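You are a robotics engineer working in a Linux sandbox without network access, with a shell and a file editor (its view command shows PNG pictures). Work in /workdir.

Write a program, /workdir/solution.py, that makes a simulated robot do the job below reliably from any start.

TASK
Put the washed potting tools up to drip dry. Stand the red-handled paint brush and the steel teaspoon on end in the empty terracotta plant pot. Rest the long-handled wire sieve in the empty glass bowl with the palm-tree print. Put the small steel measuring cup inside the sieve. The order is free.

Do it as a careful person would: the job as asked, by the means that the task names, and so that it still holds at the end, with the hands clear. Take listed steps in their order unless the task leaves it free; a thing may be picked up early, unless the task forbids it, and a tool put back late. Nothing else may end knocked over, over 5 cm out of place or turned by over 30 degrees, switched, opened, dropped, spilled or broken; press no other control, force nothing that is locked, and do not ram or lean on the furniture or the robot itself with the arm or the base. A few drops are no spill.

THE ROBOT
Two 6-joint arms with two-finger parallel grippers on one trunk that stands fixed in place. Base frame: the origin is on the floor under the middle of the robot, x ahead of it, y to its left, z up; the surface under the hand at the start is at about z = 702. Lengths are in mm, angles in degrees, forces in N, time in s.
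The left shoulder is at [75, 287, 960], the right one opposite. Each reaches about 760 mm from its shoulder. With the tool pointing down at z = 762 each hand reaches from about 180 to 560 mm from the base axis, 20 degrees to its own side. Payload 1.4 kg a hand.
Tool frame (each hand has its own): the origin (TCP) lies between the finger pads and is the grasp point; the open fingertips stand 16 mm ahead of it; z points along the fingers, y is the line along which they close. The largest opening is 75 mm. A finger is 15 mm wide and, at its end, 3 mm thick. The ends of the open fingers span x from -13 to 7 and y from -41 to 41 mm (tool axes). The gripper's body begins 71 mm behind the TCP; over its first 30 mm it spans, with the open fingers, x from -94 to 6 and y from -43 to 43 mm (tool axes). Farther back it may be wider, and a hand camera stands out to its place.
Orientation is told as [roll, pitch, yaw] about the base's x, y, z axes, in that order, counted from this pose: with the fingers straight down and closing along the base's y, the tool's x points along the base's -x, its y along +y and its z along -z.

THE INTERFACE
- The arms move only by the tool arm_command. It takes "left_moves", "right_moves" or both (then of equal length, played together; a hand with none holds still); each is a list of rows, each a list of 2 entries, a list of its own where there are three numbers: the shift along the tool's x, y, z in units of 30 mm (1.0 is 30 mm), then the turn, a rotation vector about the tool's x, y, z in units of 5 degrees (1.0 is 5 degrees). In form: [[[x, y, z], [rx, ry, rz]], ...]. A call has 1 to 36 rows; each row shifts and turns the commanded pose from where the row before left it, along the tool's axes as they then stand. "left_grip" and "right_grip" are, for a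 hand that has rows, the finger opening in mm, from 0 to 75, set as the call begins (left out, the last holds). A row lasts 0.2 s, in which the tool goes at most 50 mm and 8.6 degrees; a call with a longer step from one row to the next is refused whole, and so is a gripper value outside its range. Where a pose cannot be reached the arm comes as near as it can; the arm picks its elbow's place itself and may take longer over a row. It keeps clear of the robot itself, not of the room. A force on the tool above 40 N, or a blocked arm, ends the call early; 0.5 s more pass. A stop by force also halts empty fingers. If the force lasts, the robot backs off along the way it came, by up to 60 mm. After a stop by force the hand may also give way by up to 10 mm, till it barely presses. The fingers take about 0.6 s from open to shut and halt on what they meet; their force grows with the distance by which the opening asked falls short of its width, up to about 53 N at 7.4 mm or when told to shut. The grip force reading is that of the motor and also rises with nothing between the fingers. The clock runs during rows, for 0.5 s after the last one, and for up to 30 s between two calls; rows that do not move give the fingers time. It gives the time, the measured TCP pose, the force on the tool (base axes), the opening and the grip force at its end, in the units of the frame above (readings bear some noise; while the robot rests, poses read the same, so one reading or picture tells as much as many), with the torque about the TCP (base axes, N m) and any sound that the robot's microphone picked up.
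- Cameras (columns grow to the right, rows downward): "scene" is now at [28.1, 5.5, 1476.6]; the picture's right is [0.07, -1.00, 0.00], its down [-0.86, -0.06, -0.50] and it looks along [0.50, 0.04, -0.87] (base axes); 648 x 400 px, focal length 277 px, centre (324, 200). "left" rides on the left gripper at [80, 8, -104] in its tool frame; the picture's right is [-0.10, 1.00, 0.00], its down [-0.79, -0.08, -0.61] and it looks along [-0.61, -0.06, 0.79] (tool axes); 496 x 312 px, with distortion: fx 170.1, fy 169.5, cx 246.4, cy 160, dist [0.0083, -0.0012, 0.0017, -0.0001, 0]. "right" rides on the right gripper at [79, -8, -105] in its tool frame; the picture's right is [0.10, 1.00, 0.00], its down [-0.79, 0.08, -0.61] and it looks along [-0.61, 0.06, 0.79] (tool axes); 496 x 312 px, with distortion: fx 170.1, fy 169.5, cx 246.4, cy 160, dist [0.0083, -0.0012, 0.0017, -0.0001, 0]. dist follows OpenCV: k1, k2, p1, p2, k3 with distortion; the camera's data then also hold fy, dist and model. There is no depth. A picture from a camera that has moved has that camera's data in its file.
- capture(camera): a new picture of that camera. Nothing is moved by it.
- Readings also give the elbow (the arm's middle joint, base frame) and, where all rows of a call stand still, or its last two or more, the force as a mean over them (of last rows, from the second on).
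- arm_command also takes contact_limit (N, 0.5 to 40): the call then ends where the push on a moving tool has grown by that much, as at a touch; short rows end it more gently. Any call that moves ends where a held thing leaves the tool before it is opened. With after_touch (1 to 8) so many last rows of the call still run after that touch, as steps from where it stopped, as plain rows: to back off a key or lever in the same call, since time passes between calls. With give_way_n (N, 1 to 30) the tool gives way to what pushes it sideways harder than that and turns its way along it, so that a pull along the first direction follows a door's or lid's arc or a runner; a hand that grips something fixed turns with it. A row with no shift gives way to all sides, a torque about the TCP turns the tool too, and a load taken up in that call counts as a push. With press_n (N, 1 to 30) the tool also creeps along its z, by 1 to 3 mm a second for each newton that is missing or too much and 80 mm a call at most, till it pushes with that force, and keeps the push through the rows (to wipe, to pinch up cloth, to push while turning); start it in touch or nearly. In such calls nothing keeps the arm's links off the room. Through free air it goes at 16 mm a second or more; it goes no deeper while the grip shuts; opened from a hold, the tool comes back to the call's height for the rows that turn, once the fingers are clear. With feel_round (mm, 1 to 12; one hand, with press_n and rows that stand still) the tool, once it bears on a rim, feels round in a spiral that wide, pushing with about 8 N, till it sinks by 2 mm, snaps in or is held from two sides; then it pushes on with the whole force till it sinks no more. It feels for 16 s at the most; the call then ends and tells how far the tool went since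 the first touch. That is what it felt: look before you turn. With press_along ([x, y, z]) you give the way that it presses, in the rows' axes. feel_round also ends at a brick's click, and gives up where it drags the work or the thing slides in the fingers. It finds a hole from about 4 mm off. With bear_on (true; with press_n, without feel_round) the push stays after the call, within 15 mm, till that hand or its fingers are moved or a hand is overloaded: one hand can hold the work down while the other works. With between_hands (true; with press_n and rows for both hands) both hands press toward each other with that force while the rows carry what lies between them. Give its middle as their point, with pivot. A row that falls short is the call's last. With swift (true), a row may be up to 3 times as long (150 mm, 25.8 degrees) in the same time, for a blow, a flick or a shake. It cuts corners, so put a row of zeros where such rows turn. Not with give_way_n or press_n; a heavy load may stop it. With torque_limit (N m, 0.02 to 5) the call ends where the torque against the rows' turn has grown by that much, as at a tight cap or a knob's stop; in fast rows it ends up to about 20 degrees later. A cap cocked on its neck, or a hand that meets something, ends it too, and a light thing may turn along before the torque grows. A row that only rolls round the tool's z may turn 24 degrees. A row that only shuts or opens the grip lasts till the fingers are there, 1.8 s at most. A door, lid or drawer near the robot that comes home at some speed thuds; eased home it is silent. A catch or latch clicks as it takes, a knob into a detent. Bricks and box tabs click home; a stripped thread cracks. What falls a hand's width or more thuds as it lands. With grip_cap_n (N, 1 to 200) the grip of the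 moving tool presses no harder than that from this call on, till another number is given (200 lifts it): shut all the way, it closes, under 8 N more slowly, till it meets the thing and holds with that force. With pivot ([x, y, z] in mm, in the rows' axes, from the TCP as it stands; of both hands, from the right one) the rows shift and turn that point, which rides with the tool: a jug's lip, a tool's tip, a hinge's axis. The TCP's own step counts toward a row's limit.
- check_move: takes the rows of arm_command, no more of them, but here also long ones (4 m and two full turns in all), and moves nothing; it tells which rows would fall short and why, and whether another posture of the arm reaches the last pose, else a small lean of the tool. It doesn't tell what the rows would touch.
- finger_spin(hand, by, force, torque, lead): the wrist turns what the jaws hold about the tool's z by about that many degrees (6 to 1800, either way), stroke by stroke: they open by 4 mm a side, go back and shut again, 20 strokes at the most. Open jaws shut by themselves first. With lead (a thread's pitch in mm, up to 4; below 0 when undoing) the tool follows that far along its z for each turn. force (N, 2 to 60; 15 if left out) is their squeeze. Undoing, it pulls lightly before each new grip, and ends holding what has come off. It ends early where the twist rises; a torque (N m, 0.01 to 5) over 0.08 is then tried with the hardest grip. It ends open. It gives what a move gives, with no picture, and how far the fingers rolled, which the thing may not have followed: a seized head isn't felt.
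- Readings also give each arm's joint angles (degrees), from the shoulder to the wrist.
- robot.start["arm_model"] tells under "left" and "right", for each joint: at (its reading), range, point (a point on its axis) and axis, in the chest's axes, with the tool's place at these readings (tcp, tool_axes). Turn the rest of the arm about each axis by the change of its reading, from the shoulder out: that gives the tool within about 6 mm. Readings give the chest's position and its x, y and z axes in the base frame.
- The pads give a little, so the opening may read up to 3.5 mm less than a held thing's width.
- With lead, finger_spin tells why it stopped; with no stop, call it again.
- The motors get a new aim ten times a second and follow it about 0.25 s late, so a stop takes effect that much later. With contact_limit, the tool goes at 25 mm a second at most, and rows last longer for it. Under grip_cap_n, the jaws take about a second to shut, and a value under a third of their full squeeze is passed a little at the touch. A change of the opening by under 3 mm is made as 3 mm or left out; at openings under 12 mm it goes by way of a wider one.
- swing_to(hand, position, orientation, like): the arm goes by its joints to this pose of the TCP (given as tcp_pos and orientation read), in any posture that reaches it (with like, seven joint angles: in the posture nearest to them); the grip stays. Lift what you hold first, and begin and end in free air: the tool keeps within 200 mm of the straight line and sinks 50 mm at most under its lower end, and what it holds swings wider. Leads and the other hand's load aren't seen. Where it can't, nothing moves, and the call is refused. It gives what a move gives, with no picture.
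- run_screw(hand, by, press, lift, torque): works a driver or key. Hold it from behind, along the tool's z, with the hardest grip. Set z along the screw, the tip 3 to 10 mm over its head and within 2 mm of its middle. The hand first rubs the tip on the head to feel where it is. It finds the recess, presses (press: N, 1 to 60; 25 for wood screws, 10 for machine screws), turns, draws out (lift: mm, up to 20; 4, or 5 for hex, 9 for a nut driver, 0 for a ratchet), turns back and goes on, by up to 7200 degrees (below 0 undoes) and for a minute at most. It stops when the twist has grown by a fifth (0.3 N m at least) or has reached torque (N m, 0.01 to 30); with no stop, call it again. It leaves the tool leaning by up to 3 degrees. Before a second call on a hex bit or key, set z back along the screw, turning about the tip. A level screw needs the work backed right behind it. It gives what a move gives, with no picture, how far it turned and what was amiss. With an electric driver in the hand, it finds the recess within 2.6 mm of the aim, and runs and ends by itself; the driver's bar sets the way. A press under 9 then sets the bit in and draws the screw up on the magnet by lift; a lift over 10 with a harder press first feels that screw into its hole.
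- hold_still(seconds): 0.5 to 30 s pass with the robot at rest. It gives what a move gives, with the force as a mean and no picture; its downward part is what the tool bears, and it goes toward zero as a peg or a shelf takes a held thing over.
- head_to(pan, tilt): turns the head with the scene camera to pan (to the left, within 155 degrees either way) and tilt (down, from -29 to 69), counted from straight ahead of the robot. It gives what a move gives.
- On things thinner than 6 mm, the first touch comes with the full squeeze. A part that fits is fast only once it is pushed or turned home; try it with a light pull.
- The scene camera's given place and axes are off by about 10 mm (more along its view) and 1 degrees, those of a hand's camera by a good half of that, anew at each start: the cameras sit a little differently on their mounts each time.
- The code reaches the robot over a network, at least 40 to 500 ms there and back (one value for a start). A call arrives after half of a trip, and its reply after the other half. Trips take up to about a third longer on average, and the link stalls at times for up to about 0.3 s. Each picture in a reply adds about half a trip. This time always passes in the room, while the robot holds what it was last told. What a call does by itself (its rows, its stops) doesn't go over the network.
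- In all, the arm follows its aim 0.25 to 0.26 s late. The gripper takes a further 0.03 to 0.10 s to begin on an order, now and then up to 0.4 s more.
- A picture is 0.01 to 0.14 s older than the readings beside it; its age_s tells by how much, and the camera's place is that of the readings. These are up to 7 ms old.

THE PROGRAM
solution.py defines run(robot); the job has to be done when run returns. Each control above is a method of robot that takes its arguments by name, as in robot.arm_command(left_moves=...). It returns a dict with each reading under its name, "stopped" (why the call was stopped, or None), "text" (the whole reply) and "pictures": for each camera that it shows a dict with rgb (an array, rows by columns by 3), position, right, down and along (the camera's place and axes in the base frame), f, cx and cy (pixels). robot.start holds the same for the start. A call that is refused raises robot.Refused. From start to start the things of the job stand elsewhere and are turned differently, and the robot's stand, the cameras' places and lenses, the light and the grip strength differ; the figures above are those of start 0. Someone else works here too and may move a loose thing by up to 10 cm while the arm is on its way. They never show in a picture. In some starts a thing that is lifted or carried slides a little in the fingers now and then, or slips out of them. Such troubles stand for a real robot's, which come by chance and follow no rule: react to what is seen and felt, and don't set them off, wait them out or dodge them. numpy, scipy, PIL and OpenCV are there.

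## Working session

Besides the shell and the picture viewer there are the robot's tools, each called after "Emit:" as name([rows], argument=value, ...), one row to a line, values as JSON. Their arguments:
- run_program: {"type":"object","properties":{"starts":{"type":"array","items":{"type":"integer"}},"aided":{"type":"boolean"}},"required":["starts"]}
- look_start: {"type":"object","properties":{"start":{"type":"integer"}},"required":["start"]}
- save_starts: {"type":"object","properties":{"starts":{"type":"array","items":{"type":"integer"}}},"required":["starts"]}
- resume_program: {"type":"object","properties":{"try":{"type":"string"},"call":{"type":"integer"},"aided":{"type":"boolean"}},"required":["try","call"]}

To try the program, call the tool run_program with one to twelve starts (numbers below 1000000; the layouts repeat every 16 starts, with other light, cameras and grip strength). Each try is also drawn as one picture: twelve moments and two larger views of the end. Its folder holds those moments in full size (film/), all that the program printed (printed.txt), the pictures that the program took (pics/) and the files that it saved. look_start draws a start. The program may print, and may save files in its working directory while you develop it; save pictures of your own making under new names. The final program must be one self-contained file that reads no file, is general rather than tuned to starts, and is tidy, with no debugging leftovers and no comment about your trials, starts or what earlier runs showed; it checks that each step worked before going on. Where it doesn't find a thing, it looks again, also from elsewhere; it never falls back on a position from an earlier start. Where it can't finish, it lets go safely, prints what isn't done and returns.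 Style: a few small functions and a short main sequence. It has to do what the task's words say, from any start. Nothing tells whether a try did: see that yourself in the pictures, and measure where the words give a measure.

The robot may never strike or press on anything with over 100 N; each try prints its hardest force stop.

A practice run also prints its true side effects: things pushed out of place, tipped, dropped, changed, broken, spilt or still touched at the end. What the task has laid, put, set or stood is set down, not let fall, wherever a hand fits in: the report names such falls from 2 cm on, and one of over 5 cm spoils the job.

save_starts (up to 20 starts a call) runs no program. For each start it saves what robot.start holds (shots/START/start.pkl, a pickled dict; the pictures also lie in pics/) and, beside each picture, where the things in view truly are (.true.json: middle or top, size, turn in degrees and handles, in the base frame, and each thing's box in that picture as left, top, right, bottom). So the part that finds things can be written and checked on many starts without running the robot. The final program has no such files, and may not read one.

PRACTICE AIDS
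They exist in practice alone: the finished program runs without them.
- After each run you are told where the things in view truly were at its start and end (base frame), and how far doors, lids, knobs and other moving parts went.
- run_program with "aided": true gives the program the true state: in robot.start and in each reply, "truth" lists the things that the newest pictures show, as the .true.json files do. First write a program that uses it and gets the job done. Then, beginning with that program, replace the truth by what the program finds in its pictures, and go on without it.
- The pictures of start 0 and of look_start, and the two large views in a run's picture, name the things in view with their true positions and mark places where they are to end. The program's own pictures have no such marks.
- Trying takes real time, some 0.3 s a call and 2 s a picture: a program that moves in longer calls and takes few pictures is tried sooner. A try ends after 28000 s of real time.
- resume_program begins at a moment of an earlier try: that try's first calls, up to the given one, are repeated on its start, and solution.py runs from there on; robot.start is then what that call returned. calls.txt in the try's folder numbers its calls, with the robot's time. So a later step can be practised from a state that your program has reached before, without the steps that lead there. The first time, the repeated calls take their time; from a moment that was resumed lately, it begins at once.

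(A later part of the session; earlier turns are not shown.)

```bash
cd /workdir; cat build.sh; wc -l src/*.py dev/*.py; cat src/a_base.py src/b_cam.py
```

```text
#!/bin/bash
cd /workdir
if [ "$1" = dev ]; then cat src/[a-f]_*.py dev/hooks.py > solution.py; else cat src/[a-f]_*.py > solution.py; fi
python -m py_compile solution.py && wc -l solution.py
  145 src/a_base.py
  152 src/b_cam.py
  157 src/c_things.py
  105 src/d_arm.py
  109 src/e_plan.py
  159 src/f_main.py
   71 dev/ba.py
    8 dev/cal2.py
   23 dev/collect.py
   40 dev/ds.py
   38 dev/explore1.py
   64 dev/explore2.py
   31 dev/fitmodel.py
   32 dev/geo.py
   90 dev/hooks.py
   32 dev/kin.py
   13 dev/load2.py
    6 dev/mont.py
    7 dev/mont2.py
   82 dev/old_a.py
  117 dev/old_b.py
   13 dev/over.py
   29 dev/showfit.py
   11 dev/t1.py
   18 dev/t2.py
   10 dev/t3.py
   26 dev/t4.py
    9 dev/t5.py
   17 dev/tfind.py
   27 dev/tplan.py
   46 dev/tune.py
    9 dev/vcue.py
   14 dev/view_obj.py
 1710 total
"""Puts the potting tools up to dry: brush and teaspoon on end in the plant pot, the sieve in
the palm-print bowl and the measuring cup in the sieve.

Lengths are in mm and angles in degrees.  Poses are 4 x 4 matrices, mostly stacks of them."""
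import itertools

import cv2
import numpy as np
from scipy.optimize import least_squares, minimize
from scipy.spatial import cKDTree
from scipy.spatial.transform import Rotation

TABLE = 702.0
SIDE = {"left": 1, "right": -1}
X, Y, Z = np.eye(3)
DOWN = np.diag([-1.0, 1.0, -1.0, 1.0])  # the tool with its fingers straight down


# ------------------------------------------------------------------ geometry

def pose(shift=(0, 0, 0), turn=(0, 0, 0)):
    """The pose with this shift and this rotation vector."""
    shift, turn = np.broadcast_arrays(shift, np.radians(turn))
    T = np.tile(np.eye(4), shift.shape[:-1] + (1, 1))
    T[..., :3, :3] = Rotation.from_rotvec(turn.reshape(-1, 3).copy()).as_matrix().reshape(turn.shape + (3,))
    T[..., :3, 3] = shift
    return T


def turned(axis, angle):
    return pose(turn=np.multiply.outer(angle, axis))


def raised(T, height):
    return pose(np.multiply.outer(height, Z)) @ T


def framed(origin, axes):
    T = pose(origin)
    T[:3, :3] = Rotation.from_matrix(np.transpose(axes)).as_matrix()
    return T


def inverse(T):
    return np.linalg.inv(T)


def place(T):
    return T[..., :3, 3]


def turn_of(T):
    turn = Rotation.from_matrix(T[..., :3, :3].reshape(-1, 3, 3)).as_rotvec(degrees=True)
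    return turn.reshape(T.shape[:-2] + (3,))


def moved(T, points):
    return points @ np.swapaxes(T[..., :3, :3], -1, -2) + T[..., None, :3, 3]


def heading(v):
    return np.degrees(np.arctan2(v[..., 1], v[..., 0]))


def length(v):
    return np.linalg.norm(v, axis=-1)


def combinations(*values):
    """One array for each list of values, together running through all their combinations."""
    return np.array(list(itertools.product(*values)), float).T


def block(x, y, z):
    return combinations(x, y, z).T


def strung(corners, step):
    """Evenly spaced rows along the straight lines through the given rows."""
    corners = np.array(corners, float)
    run = np.r_[0, np.cumsum(length(np.diff(corners, axis=0)))]
    along = np.linspace(0, run[-1], int(run[-1] / step) + 2)
    return np.transpose([np.interp(along, run, column) for column in corners.T])


def ring(radius, z, count):
    angle = np.linspace(0, 2 * np.pi, count, endpoint=False)
    return np.c_[radius * np.cos(angle), radius * np.sin(angle), np.full(count, z)]


class Linkage:
    """The kinematics of one arm, with the errors of its readings."""
    JOINTS = [0, 1, 3, 4, 5, 6]

    def __init__(self, start, hand):
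        model, chest = start["arm_model"][hand], framed(start["chest position"], start["chest axes"])
        self.at, self.range, points, axes = (
            np.array(model[key], float)[self.JOINTS] for key in ("at", "range", "point", "axis"))
        self.points = moved(chest, points)
        self.axes = axes @ chest[:3, :3].T / length(axes)[:, None]
        self.tool = chest @ framed(model["tcp"], model["tool_axes"])
        self.errors = np.zeros(15)  # joint zeros, shift of the base, the camera on its mount

    def frames(self, q):
        steps = pose(self.points) @ pose(turn=(q - self.at)[..., None] * self.axes) @ pose(-self.points)
        return np.stack(list(itertools.accumulate(np.moveaxis(steps, -3, 0), np.matmul)), -3)

    def read(self, q):
        """The tool's pose as the robot reads it."""
        return self.frames(q)[..., -1, :, :] @ self.tool

    def true(self, q):
        """The tool's pose as it really is."""
        return pose(self.errors[6:9]) @ self.read(q + self.errors[:6])

    def joints(self, q):
        """Where the joints are, and their axes."""
        frames = pose(self.errors[6:9]) @ self.frames(q + self.errors[:6])
        turn = frames[..., :3, :3]
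        return (turn @ self.points[..., None])[..., 0] + place(frames), (turn @ self.axes[..., None])[..., 0]

    def bearing(self, spot):
        return heading(spot - self.points[0])

    def solve(self, goal):
        """Joint angles (elbow up) for true tool poses, and the degrees that each posture has to
        spare.  Those are below zero where the pose is out of reach and only come near."""
        square = np.array([0, 0, 90, 0, 90, 0]) - self.errors[:6]  # forearm and tool straight ahead
        points, axes = self.joints(square)
        points[4, 2] = points[5, 2]  # where the last two axes cross
        motion = goal @ inverse(self.true(square))
        wrist = moved(motion, points[4:5])[..., 0, :] - points[0]
        yaw = heading(wrist)
        rest = (turned(Z, -yaw) @ motion)[..., :3, :3]
        pitch, cant, roll = np.arctan2(-rest[..., 2, 0], rest[..., 0, 0]), np.arcsin(rest[..., 1, 0].clip(-1, 1)), \
            np.arctan2(-rest[..., 1, 2], rest[..., 1, 1])
        post, upper, fore, hand = np.diff(points[:5], axis=0) @ [1, 0, -1j]  # in the arm's plane
        span = length(wrist[..., :2]) - 1j * wrist[..., 2] - post - hand * np.exp(1j * pitch)
        fold = (abs(span) ** 2 - abs(upper) ** 2 - abs(fore) ** 2) / (2 * abs(upper * fore))
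        elbow = np.arccos(fold.clip(-1, 0.985)) - np.angle(fore / upper)
        shoulder = np.angle(span / (upper + fore * np.exp(1j * elbow)))
        angles = np.stack([np.radians(yaw), shoulder, elbow, pitch - shoulder - elbow, cant, roll], -1)
        q = square + np.degrees(angles) * axes.sum(1).round()
        spare = np.minimum(q - self.range[:, 0], self.range[:, 1] - q).min(-1)
        return q.clip(*(self.range + [1, -1]).T), np.minimum(spare - 1, (0.985 - fold) * 100)


# ------------------------------------------------------------------ cameras

def blur(image, sigma):
    return cv2.GaussianBlur(image, (0, 0), sigma)


def tints(rgb, sigma):
    """Red over green and green over blue as logarithms, and where they could be wood's."""
    red, green, blue = np.moveaxis(np.log(blur(rgb.astype(np.float32), sigma) + 6), -1, 0)
    warm, yellow = red - green, green - blue
    return warm, yellow, (warm > 0.08) & (yellow > 0.7 * warm) & (red > np.log(50))


def cues(rgb, line_width):
    """Maps of a picture that are 1 on one kind of surface each, and 0 on others."""
    warm, yellow, wood = tints(rgb, 0.6)
    warm, yellow = (tint - np.median(np.r_[tint[wood], [usual] * 999]) for tint, usual in ((warm, 0.38), (yellow, 0.58)))
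    red, light = warm - 0.7 * yellow, np.log(rgb.sum(2, dtype=np.float32) + 30)
    odd = np.abs(blur(light, 0.5) - cv2.medianBlur(np.uint8(light * 37), line_width) / np.float32(37))
    maps = {"red": red / 0.7 - 0.3, "clay": red / 0.2 - 0.2, "steel": -(warm + yellow) / 0.8,
            "dark": np.median(light) - blur(light, 0.6), "line": blur(odd, 0.7) / 0.2 - 0.1,
            "wood": cv2.erode(np.float32(tints(rgb, 1.2)[2]), np.ones((5, 5)), borderValue=0), "light": light / 7}
    return {name: np.float32(values.clip(0, 1)) for name, values in maps.items()}


class View:
    """One picture, with the pose of its camera and the posture of the arm that carries it."""

    def __init__(self, picture, hand=None, q=None):
        self.cues, self.hand, self.q = cues(np.asarray(picture["rgb"]), 9 if hand else 5), hand, q
        self.given = self.pose = framed(picture["position"], [picture[axis] for axis in ("right", "down", "along")])
        self.focal = float(picture["f"]), float(picture.get("fy", picture["f"]))
        self.centre = float(picture["cx"]) - 0.5, float(picture["cy"]) - 0.5
        self.dist = [float(k) for k in picture.get("dist", [0] * 4)[:4]]

    def local(self, points):
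        return (points - place(self.pose)) @ self.pose[:3, :3]

    def pixels(self, local):
        """Where points, given in the camera's frame, appear."""
        depth = np.maximum(local[..., 2], 1)
        x, y = (np.clip(local[..., i] / depth, -2, 2) for i in (0, 1))
        if any(self.dist):
            k1, k2, p1, p2 = self.dist
            r = x * x + y * y
            swell = 1 + r * (k1 + k2 * r) + 2 * p1 * y + 2 * p2 * x
            x, y = x * swell + p2 * r, y * swell + p1 * r
        return [np.float32(v * f + c) for v, f, c in zip((x, y), self.focal, self.centre)]

    def sample(self, image, local):
        """The image's values at a two-dimensional array of points; NaN where they are not seen."""
        return cv2.remap(image, *self.pixels(local), cv2.INTER_LINEAR, borderValue=np.nan)

    def hide(self, points):
        """Blanks out the convex body with these points."""
        local = self.local(points)
        if local[:, 2].min() > 20:
            hull = cv2.convexHull(np.stack(self.pixels(local), -1).round().astype(np.int32))
            for image in self.cues.values():
                cv2.fillConvexPoly(image, hull, np.nan)
                cv2.polylines(image, [hull], True, np.nan, 4)


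def table_grid(step, low=(150, -600), high=(850, 600)):
    x, y = np.meshgrid(*(np.arange(a, b, step) for a, b in zip(low, high)), indexing="ij")
    return np.stack([x, y, np.full(x.shape, TABLE)], -1)


def grain(view, grid):
    """The wood grain as from straight above, and where it is seen well."""
    offset = grid - place(view.pose)
    steep = length(offset[..., :2]) < 1.3 * -offset[..., 2]
    seen = np.float32((view.sample(view.cues["wood"], view.local(grid)) > 0.99) & steep)
    light = 7 * np.nan_to_num(view.sample(view.cues["light"], view.local(grid))) * seen
    fine, coarse = (blur(light, sigma) / (blur(seen, sigma) + 1e-4) for sigma in (0.8, 5))
    return np.clip(fine - coarse, -0.08, 0.08) * seen, seen


def grain_matches(views, reach, step=1.5, half=18):
    """Patches of grain found in two views: the views' numbers and the directions of sight."""
    grid = table_grid(step)
    maps, seen = zip(*(grain(view, grid) for view in views))
    full = [cv2.blur(s, (2 * half + 1,) * 2) > 0.85 for s in seen]
    far, found = half + int(reach / step), []
    for i, j in itertools.combinations(range(len(views)), 2):
        for r, c in np.argwhere((full[i] & full[j])[far:-far:half, far:-far:half]) * half + far:
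            score = cv2.matchTemplate(maps[j][r - far:r + far + 1, c - far:c + far + 1],
                                      maps[i][r - half:r + half + 1, c - half:c + half + 1], cv2.TM_CCOEFF_NORMED)
            a, b = np.unravel_index(score.argmax(), score.shape)
            if score[a, b] > 0.5 and 0 < min(a, b) and max(a, b) < len(score) - 1:
                peak = [(s[0] - s[2]) / (2 * (s[0] - 2 * s[1] + s[2]) - 1e-9)
                        for s in (score[a - 1:a + 2, b], score[a, b - 1:b + 2])]
                shift = np.r_[np.add([a, b], peak) - (far - half), 0] * step
                found.append(([i, j], [views[i].local(grid[r, c]), views[j].local(grid[r, c] + shift)]))
    return np.array([f[0] for f in found], int).reshape(-1, 2), np.reshape([f[1] for f in found], (-1, 2, 3))


def hand_camera(link, q, given):
    """The true pose of a hand's camera."""
    return link.true(q) @ inverse(link.read(q)) @ given @ pose(link.errors[9:12], link.errors[12:])


def calibrate(views, links):
    """Finds the errors of both arms and of the head camera (the first view) that make the wood
    grain agree in all views.  Gives the head camera's correction and each view's good matches."""
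    arm_spread = [1.5, 1.5, 1.5, 3, 2, 2, 8, 8, 8, 4, 4, 4, 0.5, 0.5, 0.5]
    play = [[1.2] * 3 + [0.3] * 3 if view.hand else [8] * 3 + [0.8] * 3 for view in views]
    spread = np.r_[arm_spread, arm_spread, np.ravel(play)]
    given = np.array([view.given for view in views])

    def cameras(x):
        errors, poses = x * spread, given.copy()
        for hand, own in zip(links, errors[:30].reshape(2, 15)):
            links[hand].errors = own
            its = [i for i, view in enumerate(views) if view.hand == hand]
            poses[its] = hand_camera(links[hand], np.reshape([views[i].q for i in its], (-1, 6)), given[its])
        own = errors[30:].reshape(-1, 6)
        return poses @ pose(own[:, :3], own[:, 3:])

    def gaps(x):
        poses = cameras(x)[pairs]
        eye, way = place(poses), np.einsum("nkij,nkj->nki", poses[..., :3, :3], sights)
        spots = eye[..., :2] + way[..., :2] * (TABLE - eye[..., 2:]) / way[..., 2:]
        return (spots[:, 0] - spots[:, 1]) * [1, 0.5]  # the grain runs along y and tells less there

    def misfit(x):
        gap = gaps(x)
        return np.r_[(gap / np.hypot(1, length(gap) / (reach / 5))[:, None]).ravel(), x]

    x = np.zeros(len(spread))
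    for reach in (40, 15, 6):
        pairs, sights = grain_matches(views, reach)
        x = least_squares(misfit, x, max_nfev=10, ftol=1e-4).x
        for view, T in zip(views, cameras(x)):
            view.pose = T
    good = pairs[length(gaps(x)) < 1]
    return inverse(given[0]) @ views[0].pose, np.bincount(good.ravel(), minlength=len(views))


def find_clutter(views):
    """Points on top of whatever is not bare wood: no view sees the table through them."""
    grid = table_grid(5, high=(950, 600))
    others = [cv2.dilate(np.nan_to_num(np.max([view.cues[cue] for cue in ("clay", "steel", "line")], 0), nan=1),
                         np.ones((5, 5))) for view in views]
    solid = np.ones(grid.shape[:2], bool)
    for _ in range(8):
        for view, other in zip(views, others):
            solid &= ~(view.sample(other, view.local(grid)) < 0.4)
        grid[solid] += 12 * Z
    return grid[grid[..., 2] > TABLE + 12]
```

```bash
cd /workdir; cat src/c_things.py src/d_arm.py
```

```text
# ------------------------------------------------------------------ things

def edge(cue, half, inner=-2.0, outer=2.5):
    """Pairs of points on both sides of an outline, given by its left half from back to front.
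    The cue is stronger at the first point of each pair."""
    line = strung(half, 6)
    out = np.cross(Z, np.gradient(line, axis=0))
    pairs = line[:, None] + (out / length(out)[:, None])[:, None] * [[inner], [outer]]
    pairs[:, 0, 1] = np.maximum(pairs[:, 0, 1], 0)
    return [(cue, np.r_[pairs, pairs * [1, -1, 1]])]


def wire(cue, half, gap=4.0):
    return edge(cue, half, 0, gap) + edge(cue, half, 0, -gap)


def arc(radius, z):
    return ring(radius, z, 48)[24::-1]


BRUSH_HANDLE = [(-111, 0, 9), (-108, 8, 9), (-100, 13, 9), (-85, 14.5, 9), (-70, 13.5, 9), (-50, 11, 9),
                (-33, 9.5, 9), (-20, 12, 9), (-5, 19, 9), (8, 23.5, 9), (16, 24, 12), (16, 0, 15)]
BRISTLES = [(55, 0, 15), (55, 25, 12), (110, 25.5, 9), (110, 0, 9)]
SPOON = [(-68, 0, 2), (-65, 5, 2), (-45, 4.5, 4), (-5, 3, 8), (20, 2.3, 11), (27, 5, 10), (36, 11.5, 10),
         (48, 14, 10), (60, 11.5, 11), (69, 6, 12), (72, 0, 12)]
CUP_HANDLE = [(43, 8.5, 51), (116, 10.3, 51), (123, 6.5, 51), (125, 0, 51)]
SIEVE_HANDLE = [(90, 18, 76), (122, 9.3, 76), (228, 11.3, 76), (235, 7, 76), (237, 0, 76)]
SIEVE_EAR = [(-109, 0, 83), (-105, 12, 83), (-88, 16, 83)]


def revolved(profile):
    return np.concatenate([ring(radius, z, int(1.5 * radius) + 1) for radius, z in strung(profile, 4)])


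def filled(half, count=5):
    return np.concatenate([strung(half, 4) * [1, y, 1] for y in np.linspace(-1, 1, count)])


def grasps(spots, opening, most_cant):
    """Tool poses in a thing's frame, with their costs, whose fingers close across its handle and
    stay above the table.  Each spot gives a place along the handle, its height and a cost."""
    spot, yaw, tilt, cant = combinations(range(len(spots)), (0, 180), range(-50, 51, 10), range(-most_cant, most_cant + 1, 8))
    x, z, cost = np.array(spots, float)[spot.astype(int)].T
    tools = pose(np.c_[x, 0 * x, z]) @ turned(Z, yaw) @ turned(Y, tilt) @ turned(X, cant) @ DOWN @ pose((3, 0, -4))
    sunk = moved(tools, block((-10, 4), (-opening / 2, opening / 2), (16,)))[..., 2].min(1).clip(None, 0)
    return tools @ pose(np.outer(-sunk / tools[:, 2, 2], Z)), cost + (tilt / 30) ** 2 + 4 * (cant / (most_cant + 6)) ** 2


def on_end(skin, ends, offsets, leans):
    """Poses in the pot's frame, with their costs, of a thing that stands on one of its ends."""
    end, side, offset, lean, spin = combinations(range(len(ends)), range(0, 360, 15), offsets, leans, range(0, 360, 30))
    x, z = np.array(ends, float)[end.astype(int)].T
    poses = (turned(Z, side) @ pose(np.outer(offset, X)) @ turned(Y, lean) @ turned(Z, spin)
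             @ turned(Y, 90 * np.sign(x)) @ pose(-np.c_[x, 0 * x, z]))
    cost = np.abs(lean - leans[0]) / 16 + np.abs(offset - offsets[0]) / 16 + 0.3 * np.sin(np.radians(spin)) ** 2
    return raised(poses, 13 - moved(poses, skin[::5])[..., 2].min(1)), cost


def nested(centre, own_centre, tilts, roll):
    """Poses in a round vessel's frame, with their costs, of a thing that turns about a centre."""
    side, tilt, cant = combinations(range(0, 360, 5), tilts, (-1, 0, 1))
    poses = pose(centre * Z) @ turned(Z, side) @ turned(Y, tilt) @ turned(X, cant * roll) @ pose(-own_centre * Z)
    return poses, np.abs(tilt - tilts[0]) / 5 + 1.5 * np.abs(cant)


class Thing:
    """A thing's looks, shape and pose; for a tool also how to hold it and where it belongs."""

    def __init__(self, name, least, edges, skin, rest=np.eye(4), widths=(0, 0), spots=None, cant=8, vessel=None, goals=None):
        self.name, self.least, self.edges, self.skin, self.rest = name, least, edges, skin, rest
        self.widths, self.opening = widths, widths[1] + 20
        self.grasps = spots and grasps(spots, self.opening, cant)
        self.vessel, self.goals = vessel, goals
        self.pose, self.done = None, False

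    def points(self):
        return moved(self.pose, self.skin)


def models():
    pot = Thing("plant pot", 0.11,
                edge("clay", arc(61, 111), -3, 3) + edge("clay", arc(41, 4), -3, 3) + edge("dark", arc(54, 115)),
                revolved([(0, 9), (32, 9), (53, 115), (61, 113)]))
    bowl = Thing("glass bowl", 0.18, edge("line", arc(83, 77), 0, 7) + edge("line", arc(83, 77), 0, -20),
                 revolved([(0, 8), (40, 10), (70, 40), (81, 81), (84, 81)]))
    skin = filled(SPOON)
    spoon = Thing("teaspoon", 0.15, edge("steel", SPOON), skin, widths=(2, 9), cant=16, spots=[(10, 9, 0), (-25, 6, 1)],
                  vessel=pot, goals=on_end(skin, [(-68, 2), (72, 11)], (8, 0), (18, 12, 6)))
    skin = np.r_[revolved([(0, 0), (31, 6), (58, 24), (76, 51), (82, 82), (86, 82)]), filled(SIEVE_HANDLE), filled(SIEVE_EAR)]
    edges = edge("steel", arc(88, 82), -4, 4) + wire("steel", SIEVE_HANDLE) + wire("line", SIEVE_HANDLE) + wire("steel", SIEVE_EAR)
    sieve = Thing("sieve", 0.09, edges, skin, rest=pose(80 * Z) @ turned(Y, 5.2) @ pose(-80 * Z), widths=(19, 29),
                  spots=[(135, 76, 0), (165, 76, 1.5)], vessel=bowl, goals=nested(108, 82, (3, 0, -3), 5))
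    cup = Thing("measuring cup", 0.2, edge("steel", arc(40, 51)[:-2]) + edge("steel", CUP_HANDLE),
                np.r_[revolved([(0, 1), (34, 1), (40, 51)]), filled(CUP_HANDLE)], widths=(16, 23), spots=[(108, 51, 0)],
                vessel=sieve, goals=nested(82, 68, (-16, -20), 10))
    skin = np.concatenate([filled(BRUSH_HANDLE[:-1] + BRISTLES[1:3], 11) * [1, 1, 0] + z * Z for z in (1, 16)])
    brush = Thing("brush", 0.22, edge("red", BRUSH_HANDLE) + edge("dark", BRISTLES), skin, widths=(17, 33), cant=16,
                  spots=[(-35, 9, 0), (-75, 9, 0.5)], vessel=pot, goals=on_end(skin, [(110, 9)], (0, -7, 7), (18, 12, 6)))
    return [pot, bowl, spoon, sieve, cup, brush]


def agreement(thing, poses, views, every=1):
    """For each pose: how well the thing's edges show in the views, and how much of them is in sight."""
    score, sight = np.zeros((2, len(poses)))
    for view in views:
        local = (inverse(view.pose) @ poses).astype(np.float32)
        for cue, pairs in thing.edges:
            points = pairs[::every].reshape(-1, 3).astype(np.float32)
            values = view.sample(view.cues[cue], moved(local, points))
            contrast = values[:, ::2] - values[:, 1::2]
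            score += np.nansum(contrast, 1)
            sight += np.isfinite(contrast).sum(1)
    count = sum(len(pairs[::every]) for _, pairs in thing.edges)
    return score / count, sight / count


def best_fit(thing, views, before, after, guesses, spread, pull=0.0):
    """Finds the step (shift and turn) between two poses that makes the thing agree best with the
    views, starting from guesses; pull draws it toward no step.  Gives the pose and its quality."""
    random = np.random.default_rng(0)
    for keep, tries, scale, every in ((60, 25, 1, 4), (15, 40, 0.5, 3), (4, 60, 0.25, 2), (2, 60, 0.1, 1), (1, 1, 0, 1)):
        poses = before @ pose(guesses[:, :3], guesses[:, 3:]) @ after
        score, sight = agreement(thing, poses, views, every)
        order = np.argsort(pull * length(guesses / np.maximum(spread, 1e-3)) - score)[:keep]
        steps = random.normal(size=(tries, keep, 6)) * spread * scale
        guesses = np.r_[guesses[order], (guesses[order] + steps).reshape(-1, 6)]
    return poses[order[0]], score[order[0]] / max(sight[order[0]], 0.3)


def search_table(thing, views, low=(200, -450), high=(780, 500)):
    """Finds a thing that rests on the table; the first view has to show it."""
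    guesses = combinations(*map(np.arange, low, high, (6, 6)), [TABLE], [0], [0], range(0, 360 if thing.vessel else 1, 10)).T
    score = np.concatenate([agreement(thing, pose(some[:, :3], some[:, 3:]) @ thing.rest, views[:1], 4)[0]
                            for some in np.array_split(guesses, len(guesses) // 5000 + 1)])
    return best_fit(thing, views, np.eye(4), thing.rest, guesses[np.argsort(-score)[:2000]], [3, 3, 0, 0, 0, 4])


def fit_near(thing, views, before, after, spread, pull=0.0):
    guesses = np.random.default_rng(0).normal(size=(2000, 6)) * spread * np.linspace(0, 3, 2000)[:, None]
    return best_fit(thing, views, before, after, guesses, spread, pull)


def nudge(thing, views, guess):
    """Fits a thing that lies on the table close to the guess."""
    return fit_near(thing, views, guess @ inverse(thing.rest), thing.rest, [3, 3, 0, 0, 0, 2], 0.002)


def in_hand(thing, views, tool, hold):
    """Fits a held thing, which may have slid or swung between the fingers."""
    return fit_near(thing, views, tool, hold, [2.5, 2, 1.5, 4, 4, 2], 0.01)


def in_vessel(thing, views):
    """Fits a thing that has been let go in its vessel."""
    return fit_near(thing, views, thing.pose, np.eye(4), [4, 4, 4, 5, 5, 5], 0.002)


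# ------------------------------------------------------------------ arms

def gripper(opening):
    """The gripper's convex parts, each by its two end faces, in the tool's frame."""
    half = opening / 2
    fingers = [np.r_[block((-13, 7), (s * half, s * (half + 3)), (16,)),
                     block((-82, 7), (s * half, s * (half + 27)), (-60,))] for s in (1, -1)]
    others = [((-94, 6), (-48, 48), (-62, -101)), ((-76, -12), (-32, 32), (-101, -260)),
              ((-12, 70), (-10, 10), (-100, -125)), ((66, 98), (-22, 22), (-95, -128))]
    return fingers + [np.r_[block(x, y, z[:1]), block(x, y, z[1:])] for x, y, z in others]


def gripper_skin(opening):
    """Points all over the gripper."""
    rows = []
    for part in gripper(opening):
        for face in strung(part.reshape(2, 12), 24).reshape(-1, 4, 3):
            rows.append(strung(face[[0, 1, 3, 2, 0]], 12) if length(face[0] - face[3]) > 30 else face)
    return np.concatenate(rows)


class Stopped(Exception):
    """A step did not work; the text says why."""


class Arm:
    """Moves one arm through joint postures and keeps track of where it is and was sent."""
    PARKED = np.array([-50.0, 0, 100, 80, 90, 0])

    def __init__(self, robot, hand):
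        self.robot, self.hand, self.link = robot, hand, Linkage(robot.start, hand)
        self.note(robot.start)
        self.sent = self.q

    def note(self, reply):
        self.q = np.array(reply[self.hand + "_joint angles"])[Linkage.JOINTS]
        self.width = reply[self.hand + "_gripper_width"]

    def tool(self):
        return self.link.true(self.q)

    def command(self, rows, **options):
        reply = self.robot.arm_command(**{self.hand + "_moves": rows.tolist()}, **options)
        self.note(reply)
        if reply["stopped"]:
            self.sent = self.q
            raise Stopped(reply["stopped"])

    def follow(self, postures, pace=1.0, **options):
        """Goes through the postures, easing in and out."""
        path = strung(np.vstack([self.sent, postures]), 0.1)
        tools = self.link.read(path)
        steps = inverse(tools[:-1]) @ tools[1:]
        effort = np.r_[0, np.cumsum(np.maximum(length(place(steps)) / 30, length(turn_of(steps)) / 6))] / pace
        clock = np.linspace(0, 1, int(effort[-1] * 1.3) + 3)
        eased = effort[-1] * (clock - 0.045 * np.sin(2 * np.pi * clock))
        tools = self.link.read(np.transpose([np.interp(eased, effort, angles) for angles in path.T]))
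        steps = inverse(tools[:-1]) @ tools[1:]
        rows = np.stack([place(steps) / 30, turn_of(steps) / 5], 1)
        self.sent = path[-1]
        for first in range(0, len(rows), 36):
            self.command(rows[first:first + 36], **options)

    def lower_to(self, goal):
        """Comes down onto the pose in stages; each makes up for the sag and friction seen before."""
        top = max(place(self.tool())[2] - place(goal)[2], 30)
        for heights in (np.linspace(top, 25, 8)[1:], [12], [5], [0]):
            self.follow(self.link.solve(raised(goal, heights))[0] + self.sent - self.q, pace=0.4)

    def back_off(self, distance):
        """Draws the fingers back along themselves."""
        tools = self.tool() @ pose(np.outer(np.linspace(0, -distance, 5)[1:], Z))
        self.follow(self.link.solve(tools)[0] + self.sent - self.q, pace=0.4)

    def grip(self, opening):
        self.command(np.zeros((4, 2, 3)), **{self.hand + "_grip": opening})

    def bodies(self):
        """The convex parts of the arm, as far as they can hide things from a camera."""
        points = self.link.joints(self.q)[0]
        ball = np.r_[ring(55, 0, 8), ring(35, 45, 4), ring(35, -45, 4)]
        links = [np.r_[points[i] + ball, points[j] + ball] for i, j in ((1, 2), (2, 3), (3, 4), (4, 5))]
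        return [moved(self.tool(), part) for part in gripper(self.width)] + links

    def look(self):
        view = View(self.robot.capture(camera=self.hand)["pictures"][self.hand], self.hand, self.q)
        view.pose = hand_camera(self.link, self.q, view.given)
        for part in self.bodies()[:3]:
            view.hide(part)
        for image in view.cues.values():
            image[int(0.76 * len(image)):] = np.nan
        return view

    def lookout(self, spot, roll, lean, cant):
        """A tool pose well over the things from which the hand's camera sees the spot."""
        side = SIDE[self.hand]
        tool = (turned(Z, self.link.bearing(spot)) @ turned(X, side * cant) @ turned(Y, -lean)
                @ DOWN @ turned(Z, side * roll))
        eye, sight = moved(tool, np.array([[80, 0, -104], [-0.22, 0, 1]]))
        tool[:3, 3] = spot - eye + sight * (TABLE + 190 + eye[2] - spot[2]) / sight[2]
        outward = np.r_[(place(tool) - self.link.points[0])[:2], 0]
        tool[:3, 3] += outward * (np.clip(length(outward), 230, 440 + 2 * lean) / length(outward) - 1)
        return tool
```

```bash
cd /workdir; cat src/e_plan.py src/f_main.py; cat dev/hooks.py
```

```text
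# ------------------------------------------------------------------ planning

class Relief:
    """The heights of what stands on the table, swollen by several margins."""
    LOW, SIZE, STEP, MARGINS = np.array([0, -900]), (400, 600), 3, (3, 6, 9, 15, 24)

    def __init__(self, point_sets):
        points, top = np.concatenate([np.zeros((1, 3)), *point_sets]), np.zeros(self.SIZE, np.float32)
        np.maximum.at(top, self.cells(points), points[:, 2])
        disks = [cv2.getStructuringElement(cv2.MORPH_ELLIPSE, (2 * m // self.STEP + 1,) * 2) for m in self.MARGINS]
        self.tops = np.stack([cv2.dilate(top, disk) + m for disk, m in zip(disks, self.MARGINS)], -1)

    def cells(self, points):
        cells = ((points[..., :2] - self.LOW) / self.STEP).astype(int).clip(0, np.subtract(self.SIZE, 1))
        return cells[..., 0], cells[..., 1]

    def crowding(self, points):
        """For each set of points, how many of the margins it breaks (5: it all but touches)."""
        return (points[..., 2:] < self.tops[self.cells(points)]).any(-2).sum(-1)

    def overlap(self, points):
        """For each set of points, how far it sinks into the relief."""
        return (self.tops[self.cells(points)][..., 0] - points[..., 2]).max(-1).clip(0)


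class Planner:
    """Chooses how to hold a thing and how to set it down, by reach and by room."""
    CROWDING_COST = np.array([0, 0.2, 0.7, 1.5, 3, 30])

    def __init__(self, thing, things, clutter):
        others = [other for other in things if other is not thing and other.pose is not None]
        self.thing, self.clutter, self.skin = thing, clutter, gripper_skin(thing.opening)
        self.solid = Relief(other.points() for other in others)
        mates = [other for other in others if other.done and other.vessel is thing.vessel]
        self.mates = Relief(other.points() for other in mates)
        self.beside = Relief(other.points() for other in others if other not in (thing.vessel, thing.vessel.vessel, *mates))
        self.spots = [place(other.pose) for other in others]
        self.body = self.skin[:, 2] < -55
        tools, cost = thing.grasps
        self.grasps = tools, cost + 30 * (Relief([thing.points()]).crowding(moved(thing.pose @ tools, self.skin[self.body])) > 3)

    def room_cost(self, tools):
        skin = moved(tools, self.skin)
        low = skin[:, self.body, 2].min(1) < TABLE + 10
        return self.CROWDING_COST[self.solid.crowding(skin)] + 0.4 * self.clutter.crowding(skin) + 30 * low

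    def costs(self, link, poses, grasps):
        """The cost of holding the thing in each pose (rows) with each grasp (columns); poses and
        grasps come with costs of their own.  Pairs far worse than the best are left infinite."""
        tools = (poses[0][:, None] @ grasps[0]).reshape(-1, 4, 4)
        cost, full = np.add.outer(poses[1], grasps[1]).ravel(), np.full(len(tools), np.inf)
        some = np.flatnonzero(cost < 30)
        spare = np.minimum(link.solve(tools[some])[1], link.solve(raised(tools[some], 60))[1] + 3)
        cost[some] += np.where(spare > 1, 8 / (np.abs(spare) + 2), 30)
        order = np.argsort(cost)
        for first in range(0, min(np.sum(cost < 30), 15000), 500):
            batch = order[first:first + 500]
            if cost[batch[0]] > full.min() + 1.5:
                break
            full[batch] = cost[batch] + self.room_cost(tools[batch])
        return full.reshape(len(poses[0]), -1)

    def cheapest(self, link, poses, grasps):
        costs = self.costs(link, poses, grasps)
        row, column = np.unravel_index(costs.argmin(), costs.shape)
        return costs[row, column], poses[0][row], grasps[0][column]

    def goals(self):
        """The thing's poses in its vessel."""
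        poses, cost = self.thing.vessel.pose @ self.thing.goals[0], self.thing.goals[1]
        skin = moved(poses, self.thing.skin[::5])
        cost = cost + self.CROWDING_COST[self.beside.crowding(skin)] + 0.2 * self.clutter.crowding(skin)
        return poses, cost + self.mates.overlap(skin) / 30

    def layovers(self, links):
        """Poses on the table, among the other things, from where the thing is easy to put away."""
        here = place(self.thing.pose)
        spots = np.concatenate([strung([here, spot], 40)[:-1] for spot in self.spots]) * [1, 1, 0] + TABLE * Z
        poses = (pose(spots)[:, None] @ turned(Z, np.arange(0, 360, 20))).reshape(-1, 4, 4) @ self.thing.rest
        skin = moved(poses, self.thing.skin[::5])
        cost = 4 + length(place(poses) - here) / 200 + 30 * (self.solid.crowding(skin) + self.clutter.crowding(skin))
        onward = [self.costs(link, self.goals(), self.grasps).min(0) for link in links]
        return poses, np.min([self.costs(link, (poses, cost), (self.grasps[0], then)).min(1)
                              for link, then in zip(links, onward)], 0)

    def move(self, arms, poses):
        """The best way to bring the thing to one of the poses: cost, pose, grasp and arm."""
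        ways = []
        for arm in arms:
            picks = self.costs(arm.link, (self.thing.pose[None], [0]), self.grasps)[0]
            ways.append((*self.cheapest(arm.link, poses, (self.grasps[0], picks)), arm))
        return min(ways, key=lambda way: way[0])


def route(link, q, goal, body, relief, floor):
    """Postures that lead up, across and to over the goal, as low as the relief and the floor let
    the body (points in the tool's frame) pass."""
    ends = np.array([link.true(q), goal])
    lowest = moved(ends, body)[..., 2].min(1)
    for level in np.arange(floor, TABLE + 300, 15):
        rise = np.maximum(level - lowest, 0)
        up = np.vstack([q, link.solve(raised(ends[0], np.linspace(0, rise[0], 8)[1:]))[0]])
        across = np.linspace(up[-1], link.solve(raised(goal, rise[1]))[0], 30)
        points = moved(link.true(across), body)
        if relief.crowding(points).max() == 0 and points[..., 2].min() > floor - 10:
            break
    return np.vstack([up[1:], across[-1]])


# ------------------------------------------------------------------ the job

# Spots on the table for the left hand to look at, with the roll, lean and cant of the tool.
LOOKOUTS = [(400, 260, 70, 5, -10), (520, 260, 0, 25, 10), (450, 260, -75, 10, 0),
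            (570, 30, -45, 22, -12), (450, 0, 25, 24, 12), (350, 0, 75, 0, -5)]


class Bench:
    """The robot, and what it knows of the table."""

    def __init__(self, robot):
        self.robot, self.things = robot, models()
        self.arms = [Arm(robot, hand) for hand in SIDE]
        self.head, self.clutter = np.eye(4), None

    def planner(self, thing):
        return Planner(thing, self.things, Relief([self.clutter]))

    def travel(self, arm, goal, height, load=None, hold=None):
        """Brings the tool over the goal, with hand and load at least so high over the table."""
        known = [thing.points() for thing in self.things if thing is not load and thing.pose is not None]
        body = gripper_skin(arm.width)
        if load:
            body = np.r_[body, moved(hold, load.skin[::3])]
        relief = Relief(known + ([] if self.clutter is None else [self.clutter]))
        arm.follow(route(arm.link, arm.q, goal, body, relief, TABLE + height), pace=0.6 if load else 1)

    def park(self, arm):
        self.travel(arm, arm.link.true(arm.PARKED), 160)

    def overview(self):
        view = View(self.robot.capture(camera="scene")["pictures"]["scene"])
        view.pose = view.given @ self.head
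        for arm in self.arms:
            for body in arm.bodies():
                view.hide(body)
        return view

    def survey(self):
        """Views of the whole table from the head and from both hands."""
        views = []
        for arm in self.arms:
            for x, y, *manner in LOOKOUTS:
                self.travel(arm, arm.lookout(np.array([x, SIDE[arm.hand] * y, TABLE + 30]), *manner), 160)
                views.append(arm.look())
            self.park(arm)
        return [self.overview()] + views

    def get_ready(self):
        """Calibrates the arms and cameras and finds all things."""
        for arm in self.arms:
            self.park(arm)
        self.robot.head_to(pan=0, tilt=57)
        views = self.survey()
        self.head, _ = calibrate(views, {arm.hand: arm.link for arm in self.arms})
        for thing in self.things:
            thing.pose, quality = search_table(thing, views)
        clutter = find_clutter(views)
        known = cKDTree(np.concatenate([thing.points()[:, :2] for thing in self.things]))
        self.clutter = clutter[known.query(clutter[:, :2])[0] > 25]

    def follow_up(self, thing, views):
        """Brings a thing's pose up to date; False if it is no longer where it was."""
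        found, quality = nudge(thing, views, thing.pose)
        if quality > thing.least:
            thing.pose = found
            return True
        spot = place(thing.pose)[:2]
        found, quality = search_table(thing, views, spot - 120, spot + 120)
        if quality > thing.least:
            thing.pose = found
        return False

    def pick(self, arm, thing, grasp):
        """Shuts the fingers on the thing; gives its pose in the tool's frame."""
        arm.grip(thing.opening)
        self.travel(arm, raised(thing.pose @ grasp, 60), 50)
        if not self.follow_up(thing, [self.overview(), arm.look()]):
            raise Stopped("it was not where it had been")
        arm.lower_to(thing.pose @ grasp)
        arm.grip(0)
        if not thing.widths[0] < arm.width < thing.widths[1]:
            arm.grip(thing.opening)
            raise Stopped("the fingers did not take it properly")
        hold = inverse(arm.tool()) @ thing.pose
        return pose(-(hold @ grasp)[1, 3] * Y) @ hold

    def see_hold(self, arm, thing, hold):
        views = [self.overview(), arm.look()]
        found, quality = in_hand(thing, views, arm.tool(), hold)
        for view in views:
            view.hide(moved(found, thing.skin))
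        return inverse(arm.tool()) @ found, views

    def put(self, arm, thing, hold, goal, final):
        self.travel(arm, raised(arm.tool(), 50), 30, thing, hold)
        hold, _ = self.see_hold(arm, thing, hold)
        for _ in range(4):
            self.travel(arm, goal @ inverse(hold), 30, thing, hold)
            hold, views = self.see_hold(arm, thing, hold)
            if final:
                self.follow_up(thing.vessel, views) if thing.vessel.vessel is None else None
                planner = self.planner(thing)
                poses, cost = planner.goals()
                change = length(turn_of(inverse(arm.tool() @ hold) @ poses)) / 20
                _, goal, _ = planner.cheapest(arm.link, (poses, cost + change), (inverse(hold)[None], [0]))
            tool = goal @ inverse(hold)
            miss = inverse(arm.tool()) @ tool
            if length((place(tool) - place(arm.tool()))[:2]) < 25 and length(turn_of(miss)) < 10:
                break
        self.travel(arm, tool, 30, thing, hold)
        arm.lower_to(tool)
        self.let_go(arm, thing, goal)

    def let_go(self, arm, thing, goal):
        arm.grip(thing.opening)
        thing.pose = goal
        arm.back_off(40)

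    def put_away(self, thing):
        planner = self.planner(thing)
        cost, goal, grasp, arm = planner.move(self.arms, planner.goals())
        final = True
        if cost > 7:
            other = planner.move(self.arms, planner.layovers([arm.link for arm in self.arms]))
            if other[0] < cost:
                (cost, goal, grasp, arm), final = other, False
        if cost >= 30:
            raise Stopped("no way to take it")
        try:
            hold = self.pick(arm, thing, grasp)
            try:
                self.put(arm, thing, hold, goal, final)
            except Stopped as reason:
                if "left the tool" not in str(reason):
                    self.put(arm, thing, hold, thing.pose, False)
                raise
        finally:
            self.park(arm)
        if final:
            arm = min(self.arms, key=lambda arm: length(place(goal) - arm.link.points[0]))
            self.travel(arm, arm.lookout(place(thing.vessel.pose) + 60 * Z, 0, 25, 0), 160)
            thing.pose, quality = in_vessel(thing, [self.overview(), arm.look()])
            self.park(arm)
            thing.done = True


def run(robot):
    bench = Bench(robot)
    bench.get_ready()
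    for thing in [thing for thing in bench.things if thing.vessel]:
        for _ in range(4):
            try:
                thing.done or bench.put_away(thing)
            except Stopped as reason:
                print(f"{thing.name}: {reason}")
                thing.pose, quality = search_table(thing, bench.survey())


# ================= development hooks
import pickle, time
LOG = open('log.txt', 'w')
STATE = dict(n=0, truth={}, t0=time.process_time(), sim=0, pics=[])
TRUE = {'brush': 'paint brush', 'plant pot': 'clay plant pot', 'teaspoon': 'teaspoon', 'measuring cup': 'measuring cup', 'sieve': 'sieve', 'glass bowl': 'medium palm-print bowl'}
np.set_printoptions(precision=1, suppress=True, linewidth=220)
def log(*a):
    print('%3d %5.1f' % (STATE['n'], STATE['sim']), *a, file=LOG, flush=True)
class Spy:
    def __init__(self, r):
        self.r, self.start, self.Refused = r, r.start, r.Refused
    def __getattr__(self, k):
        def call(**kw):
            rep = getattr(self.r, k)(**kw); STATE['n'] += 1; STATE['sim'] = rep.get('time_s', STATE['sim'])
            for t in rep.get('truth') or []: STATE['truth'][t['name']] = t
            STATE['last'] = rep
            if rep.get('stopped') or 'sound' in rep.get('text', '') or 'short' in rep.get('text', ''): log('!!', k, [l[:150] for l in rep['text'].split('\n') if 'stopped' in l or 'sound' in l or 'short' in l])
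            return rep
        return call
def wrap(owner, name, after):
    f = owner[name] if isinstance(owner, dict) else getattr(owner, name)
    def g(*a, **k):
        r = f(*a, **k); after(r, *a, **k); return r
    if isinstance(owner, dict): owner[name] = g
    else: setattr(owner, name, g)
def _view(r, v, picture, *a): v.rgb = np.asarray(picture['rgb']); v.n = STATE['n']
wrap(View, '__init__', _view)
def brief(T): return '%s r%s' % (place(T), turn_of(T))
def versus(th, P):
    t = STATE['truth'].get(TRUE[th.name]); lo, hi = th.skin.min(0), th.skin.max(0)
    mid = moved(P, ((lo + hi) / 2)[None])[0]; tilt = np.degrees(np.arccos(np.clip(P[2, 2], -1, 1)))
    s = 'mid %s yaw %.0f tilt %.0f' % (mid, heading(P[:3, 0]), tilt)
    return s + (' TRUE d%s yaw %s tilt %s foot %s' % (mid - t['centre'] - STATE.get('gauge', 0), t['yaw'], t['tilt'], t['foot_top_z']) if t else '')
def crop(v, th, P, size=260):
    pts = np.concatenate([p.mean(1) for _, p in th.edges]); c = np.array(v.pixels(v.local(moved(P, pts)))).T
    lo, hi = np.maximum(c.min(0), 0), np.minimum(c.max(0), v.rgb.shape[1::-1]); mid = (lo + hi) / 2; k = size / max((hi - lo).max() * 1.3, 110)
    A = np.array([[k, 0, size / 2 - k * mid[0]], [0, k, size / 2 - k * mid[1]]])
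    im = cv2.warpAffine(v.rgb, A, (size, size), flags=cv2.INTER_CUBIC)
    for x, y in (c @ A[:, :2].T + A[:, 2])[::2]: cv2.circle(im, (int(np.clip(x, -999, 999) * 8), int(np.clip(y, -999, 999) * 8)), 7, (0, 255, 255), -1, cv2.LINE_AA, 3)
    return im
def fitted(label):
    def after(r, th, views, *a):
        if r[0] is None: return log(label, th.name, 'None q%.2f' % r[1])
        each = ' '.join('%.2f/%.2f' % (s[0] / max(n[0], .01), n[0]) for s, n in (agreement(th, r[0][None], [v]) for v in views[:3]))
        log(label, th.name, 'q%.2f' % r[1], '(%s)' % each, versus(th, r[0]))
        if label == 'vessel': log('    in vessel', brief(inverse(th.vessel.pose) @ r[0]), 'change', brief(inverse(th.pose) @ r[0]))
        if label == 'hand': log('    hold change', brief(inverse(a[0]) @ r[0] @ inverse(a[1])))
        if len(views) < 6:
            for v in views[:3]:
                im = crop(v, th, r[0]); cv2.putText(im, '%d %s %.2f' % (v.n, label, r[1]), (3, 14), 0, .5, (255, 255, 0), 1, cv2.LINE_AA); STATE['pics'].append(im)
        FITS.append((label, th.name, r, [keep(v) for v in views], a, dict(STATE['truth'])))
    return after
FITS, VIEWS = [], {}
def keep(v):
    d = {k: x for k, x in vars(v).items() if k != 'cues'}; d['open'] = np.isfinite(v.cues['red'])
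    VIEWS.setdefault(v.n, d['rgb']); d['rgb'] = VIEWS[v.n]; d['open'] = np.packbits(d['open']); return d
for n, l in (('search_table', 'table'), ('nudge', 'nudge'), ('in_hand', 'hand'), ('in_vessel', 'vessel')): wrap(globals(), n, fitted(l))
def _cal(r, views, links): log('cal', r[1], *[l.errors[:9] for l in links.values()])
wrap(globals(), 'calibrate', _cal)
def _move(r, self, arms, poses):
    STATE['thing'] = self.thing; g = r[2]; log('plan', self.thing.name, r[3].hand, 'cost %.1f' % r[0], 'grasp x%.0f tilt %.0f cant %.0f cam %+.0f' % (g[0, 3], np.degrees(np.arcsin(g[0, 2])), np.degrees(np.arcsin(g[1, 2])), g[0, 0]), 'q', r[3].link.solve(self.thing.pose @ g)[0].round(), '->', r[3].link.solve(r[1] @ g)[0].round(), place(r[1]))
wrap(Planner, 'move', _move)
def held(arm):
    th = STATE.get('thing'); t = th and STATE['truth'].get(TRUE[th.name])
    if not t or arm.width > th.widths[1] + 5: return ''
    return 'w%.1f in tool %s' % (arm.width, moved(inverse(arm.tool()), (np.array(t['centre']) + STATE.get('gauge', 0))[None])[0])
def _follow(r, arm, postures, pace=1, **k):
    F = np.array(STATE['last'][arm.hand + '_wrist_force'])
    if held(arm) or abs(F).max() > 8: log('      .', 'lag %.1f' % abs(arm.sent - arm.q).max(), 'z %.0f' % place(arm.tool())[2], 'F', F.round(), held(arm))
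def _ready(r, b):
    d = [moved(t.pose, ((t.skin.min(0) + t.skin.max(0)) / 2)[None])[0] - STATE['truth'][TRUE[t.name]]['centre'] for t in b.things if t.name in ('teaspoon', 'brush', 'measuring cup') and TRUE[t.name] in STATE['truth']]
    if d: STATE['gauge'] = np.median(d, 0) * [1, 1, 0]; log('gauge', STATE['gauge'])
wrap(Bench, 'get_ready', _ready)
wrap(Arm, 'follow', _follow)
def _lower(r, arm, goal): log('lowered', place(arm.tool()) - place(goal), turn_of(inverse(goal) @ arm.tool()))
wrap(Arm, 'lower_to', _lower)
def _grip(r, arm, o): log('grip', o, '->', arm.width, STATE['last'][arm.hand + '_grasp_force'], 'F', np.array(STATE['last'][arm.hand + '_wrist_force']), held(arm))
wrap(Arm, 'grip', _grip)
_run = run
def run(robot):
    try:
        _run(Spy(robot))
    finally:
        log('cpu %.0f' % (time.process_time() - STATE['t0'])); p = STATE['pics']
        if p:
            p = p + [p[0] * 0] * (-len(p) % 6)
            cv2.imwrite('fits.jpg', np.vstack([np.hstack(p[i:i + 6]) for i in range(0, len(p), 6)])[..., ::-1])
        pickle.dump((FITS, {k: v for k, v in robot.start.items() if k != 'pictures'}), open('fits.pkl', 'wb'))
```

```bash
cd /workdir; ./build.sh dev; ls runs | tail
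```

```text
917 solution.py
004_start20
004_start21
004_start22
004_start23
004_start24
004_start25
004_start26
004_start27
005_start2
005_start3
```

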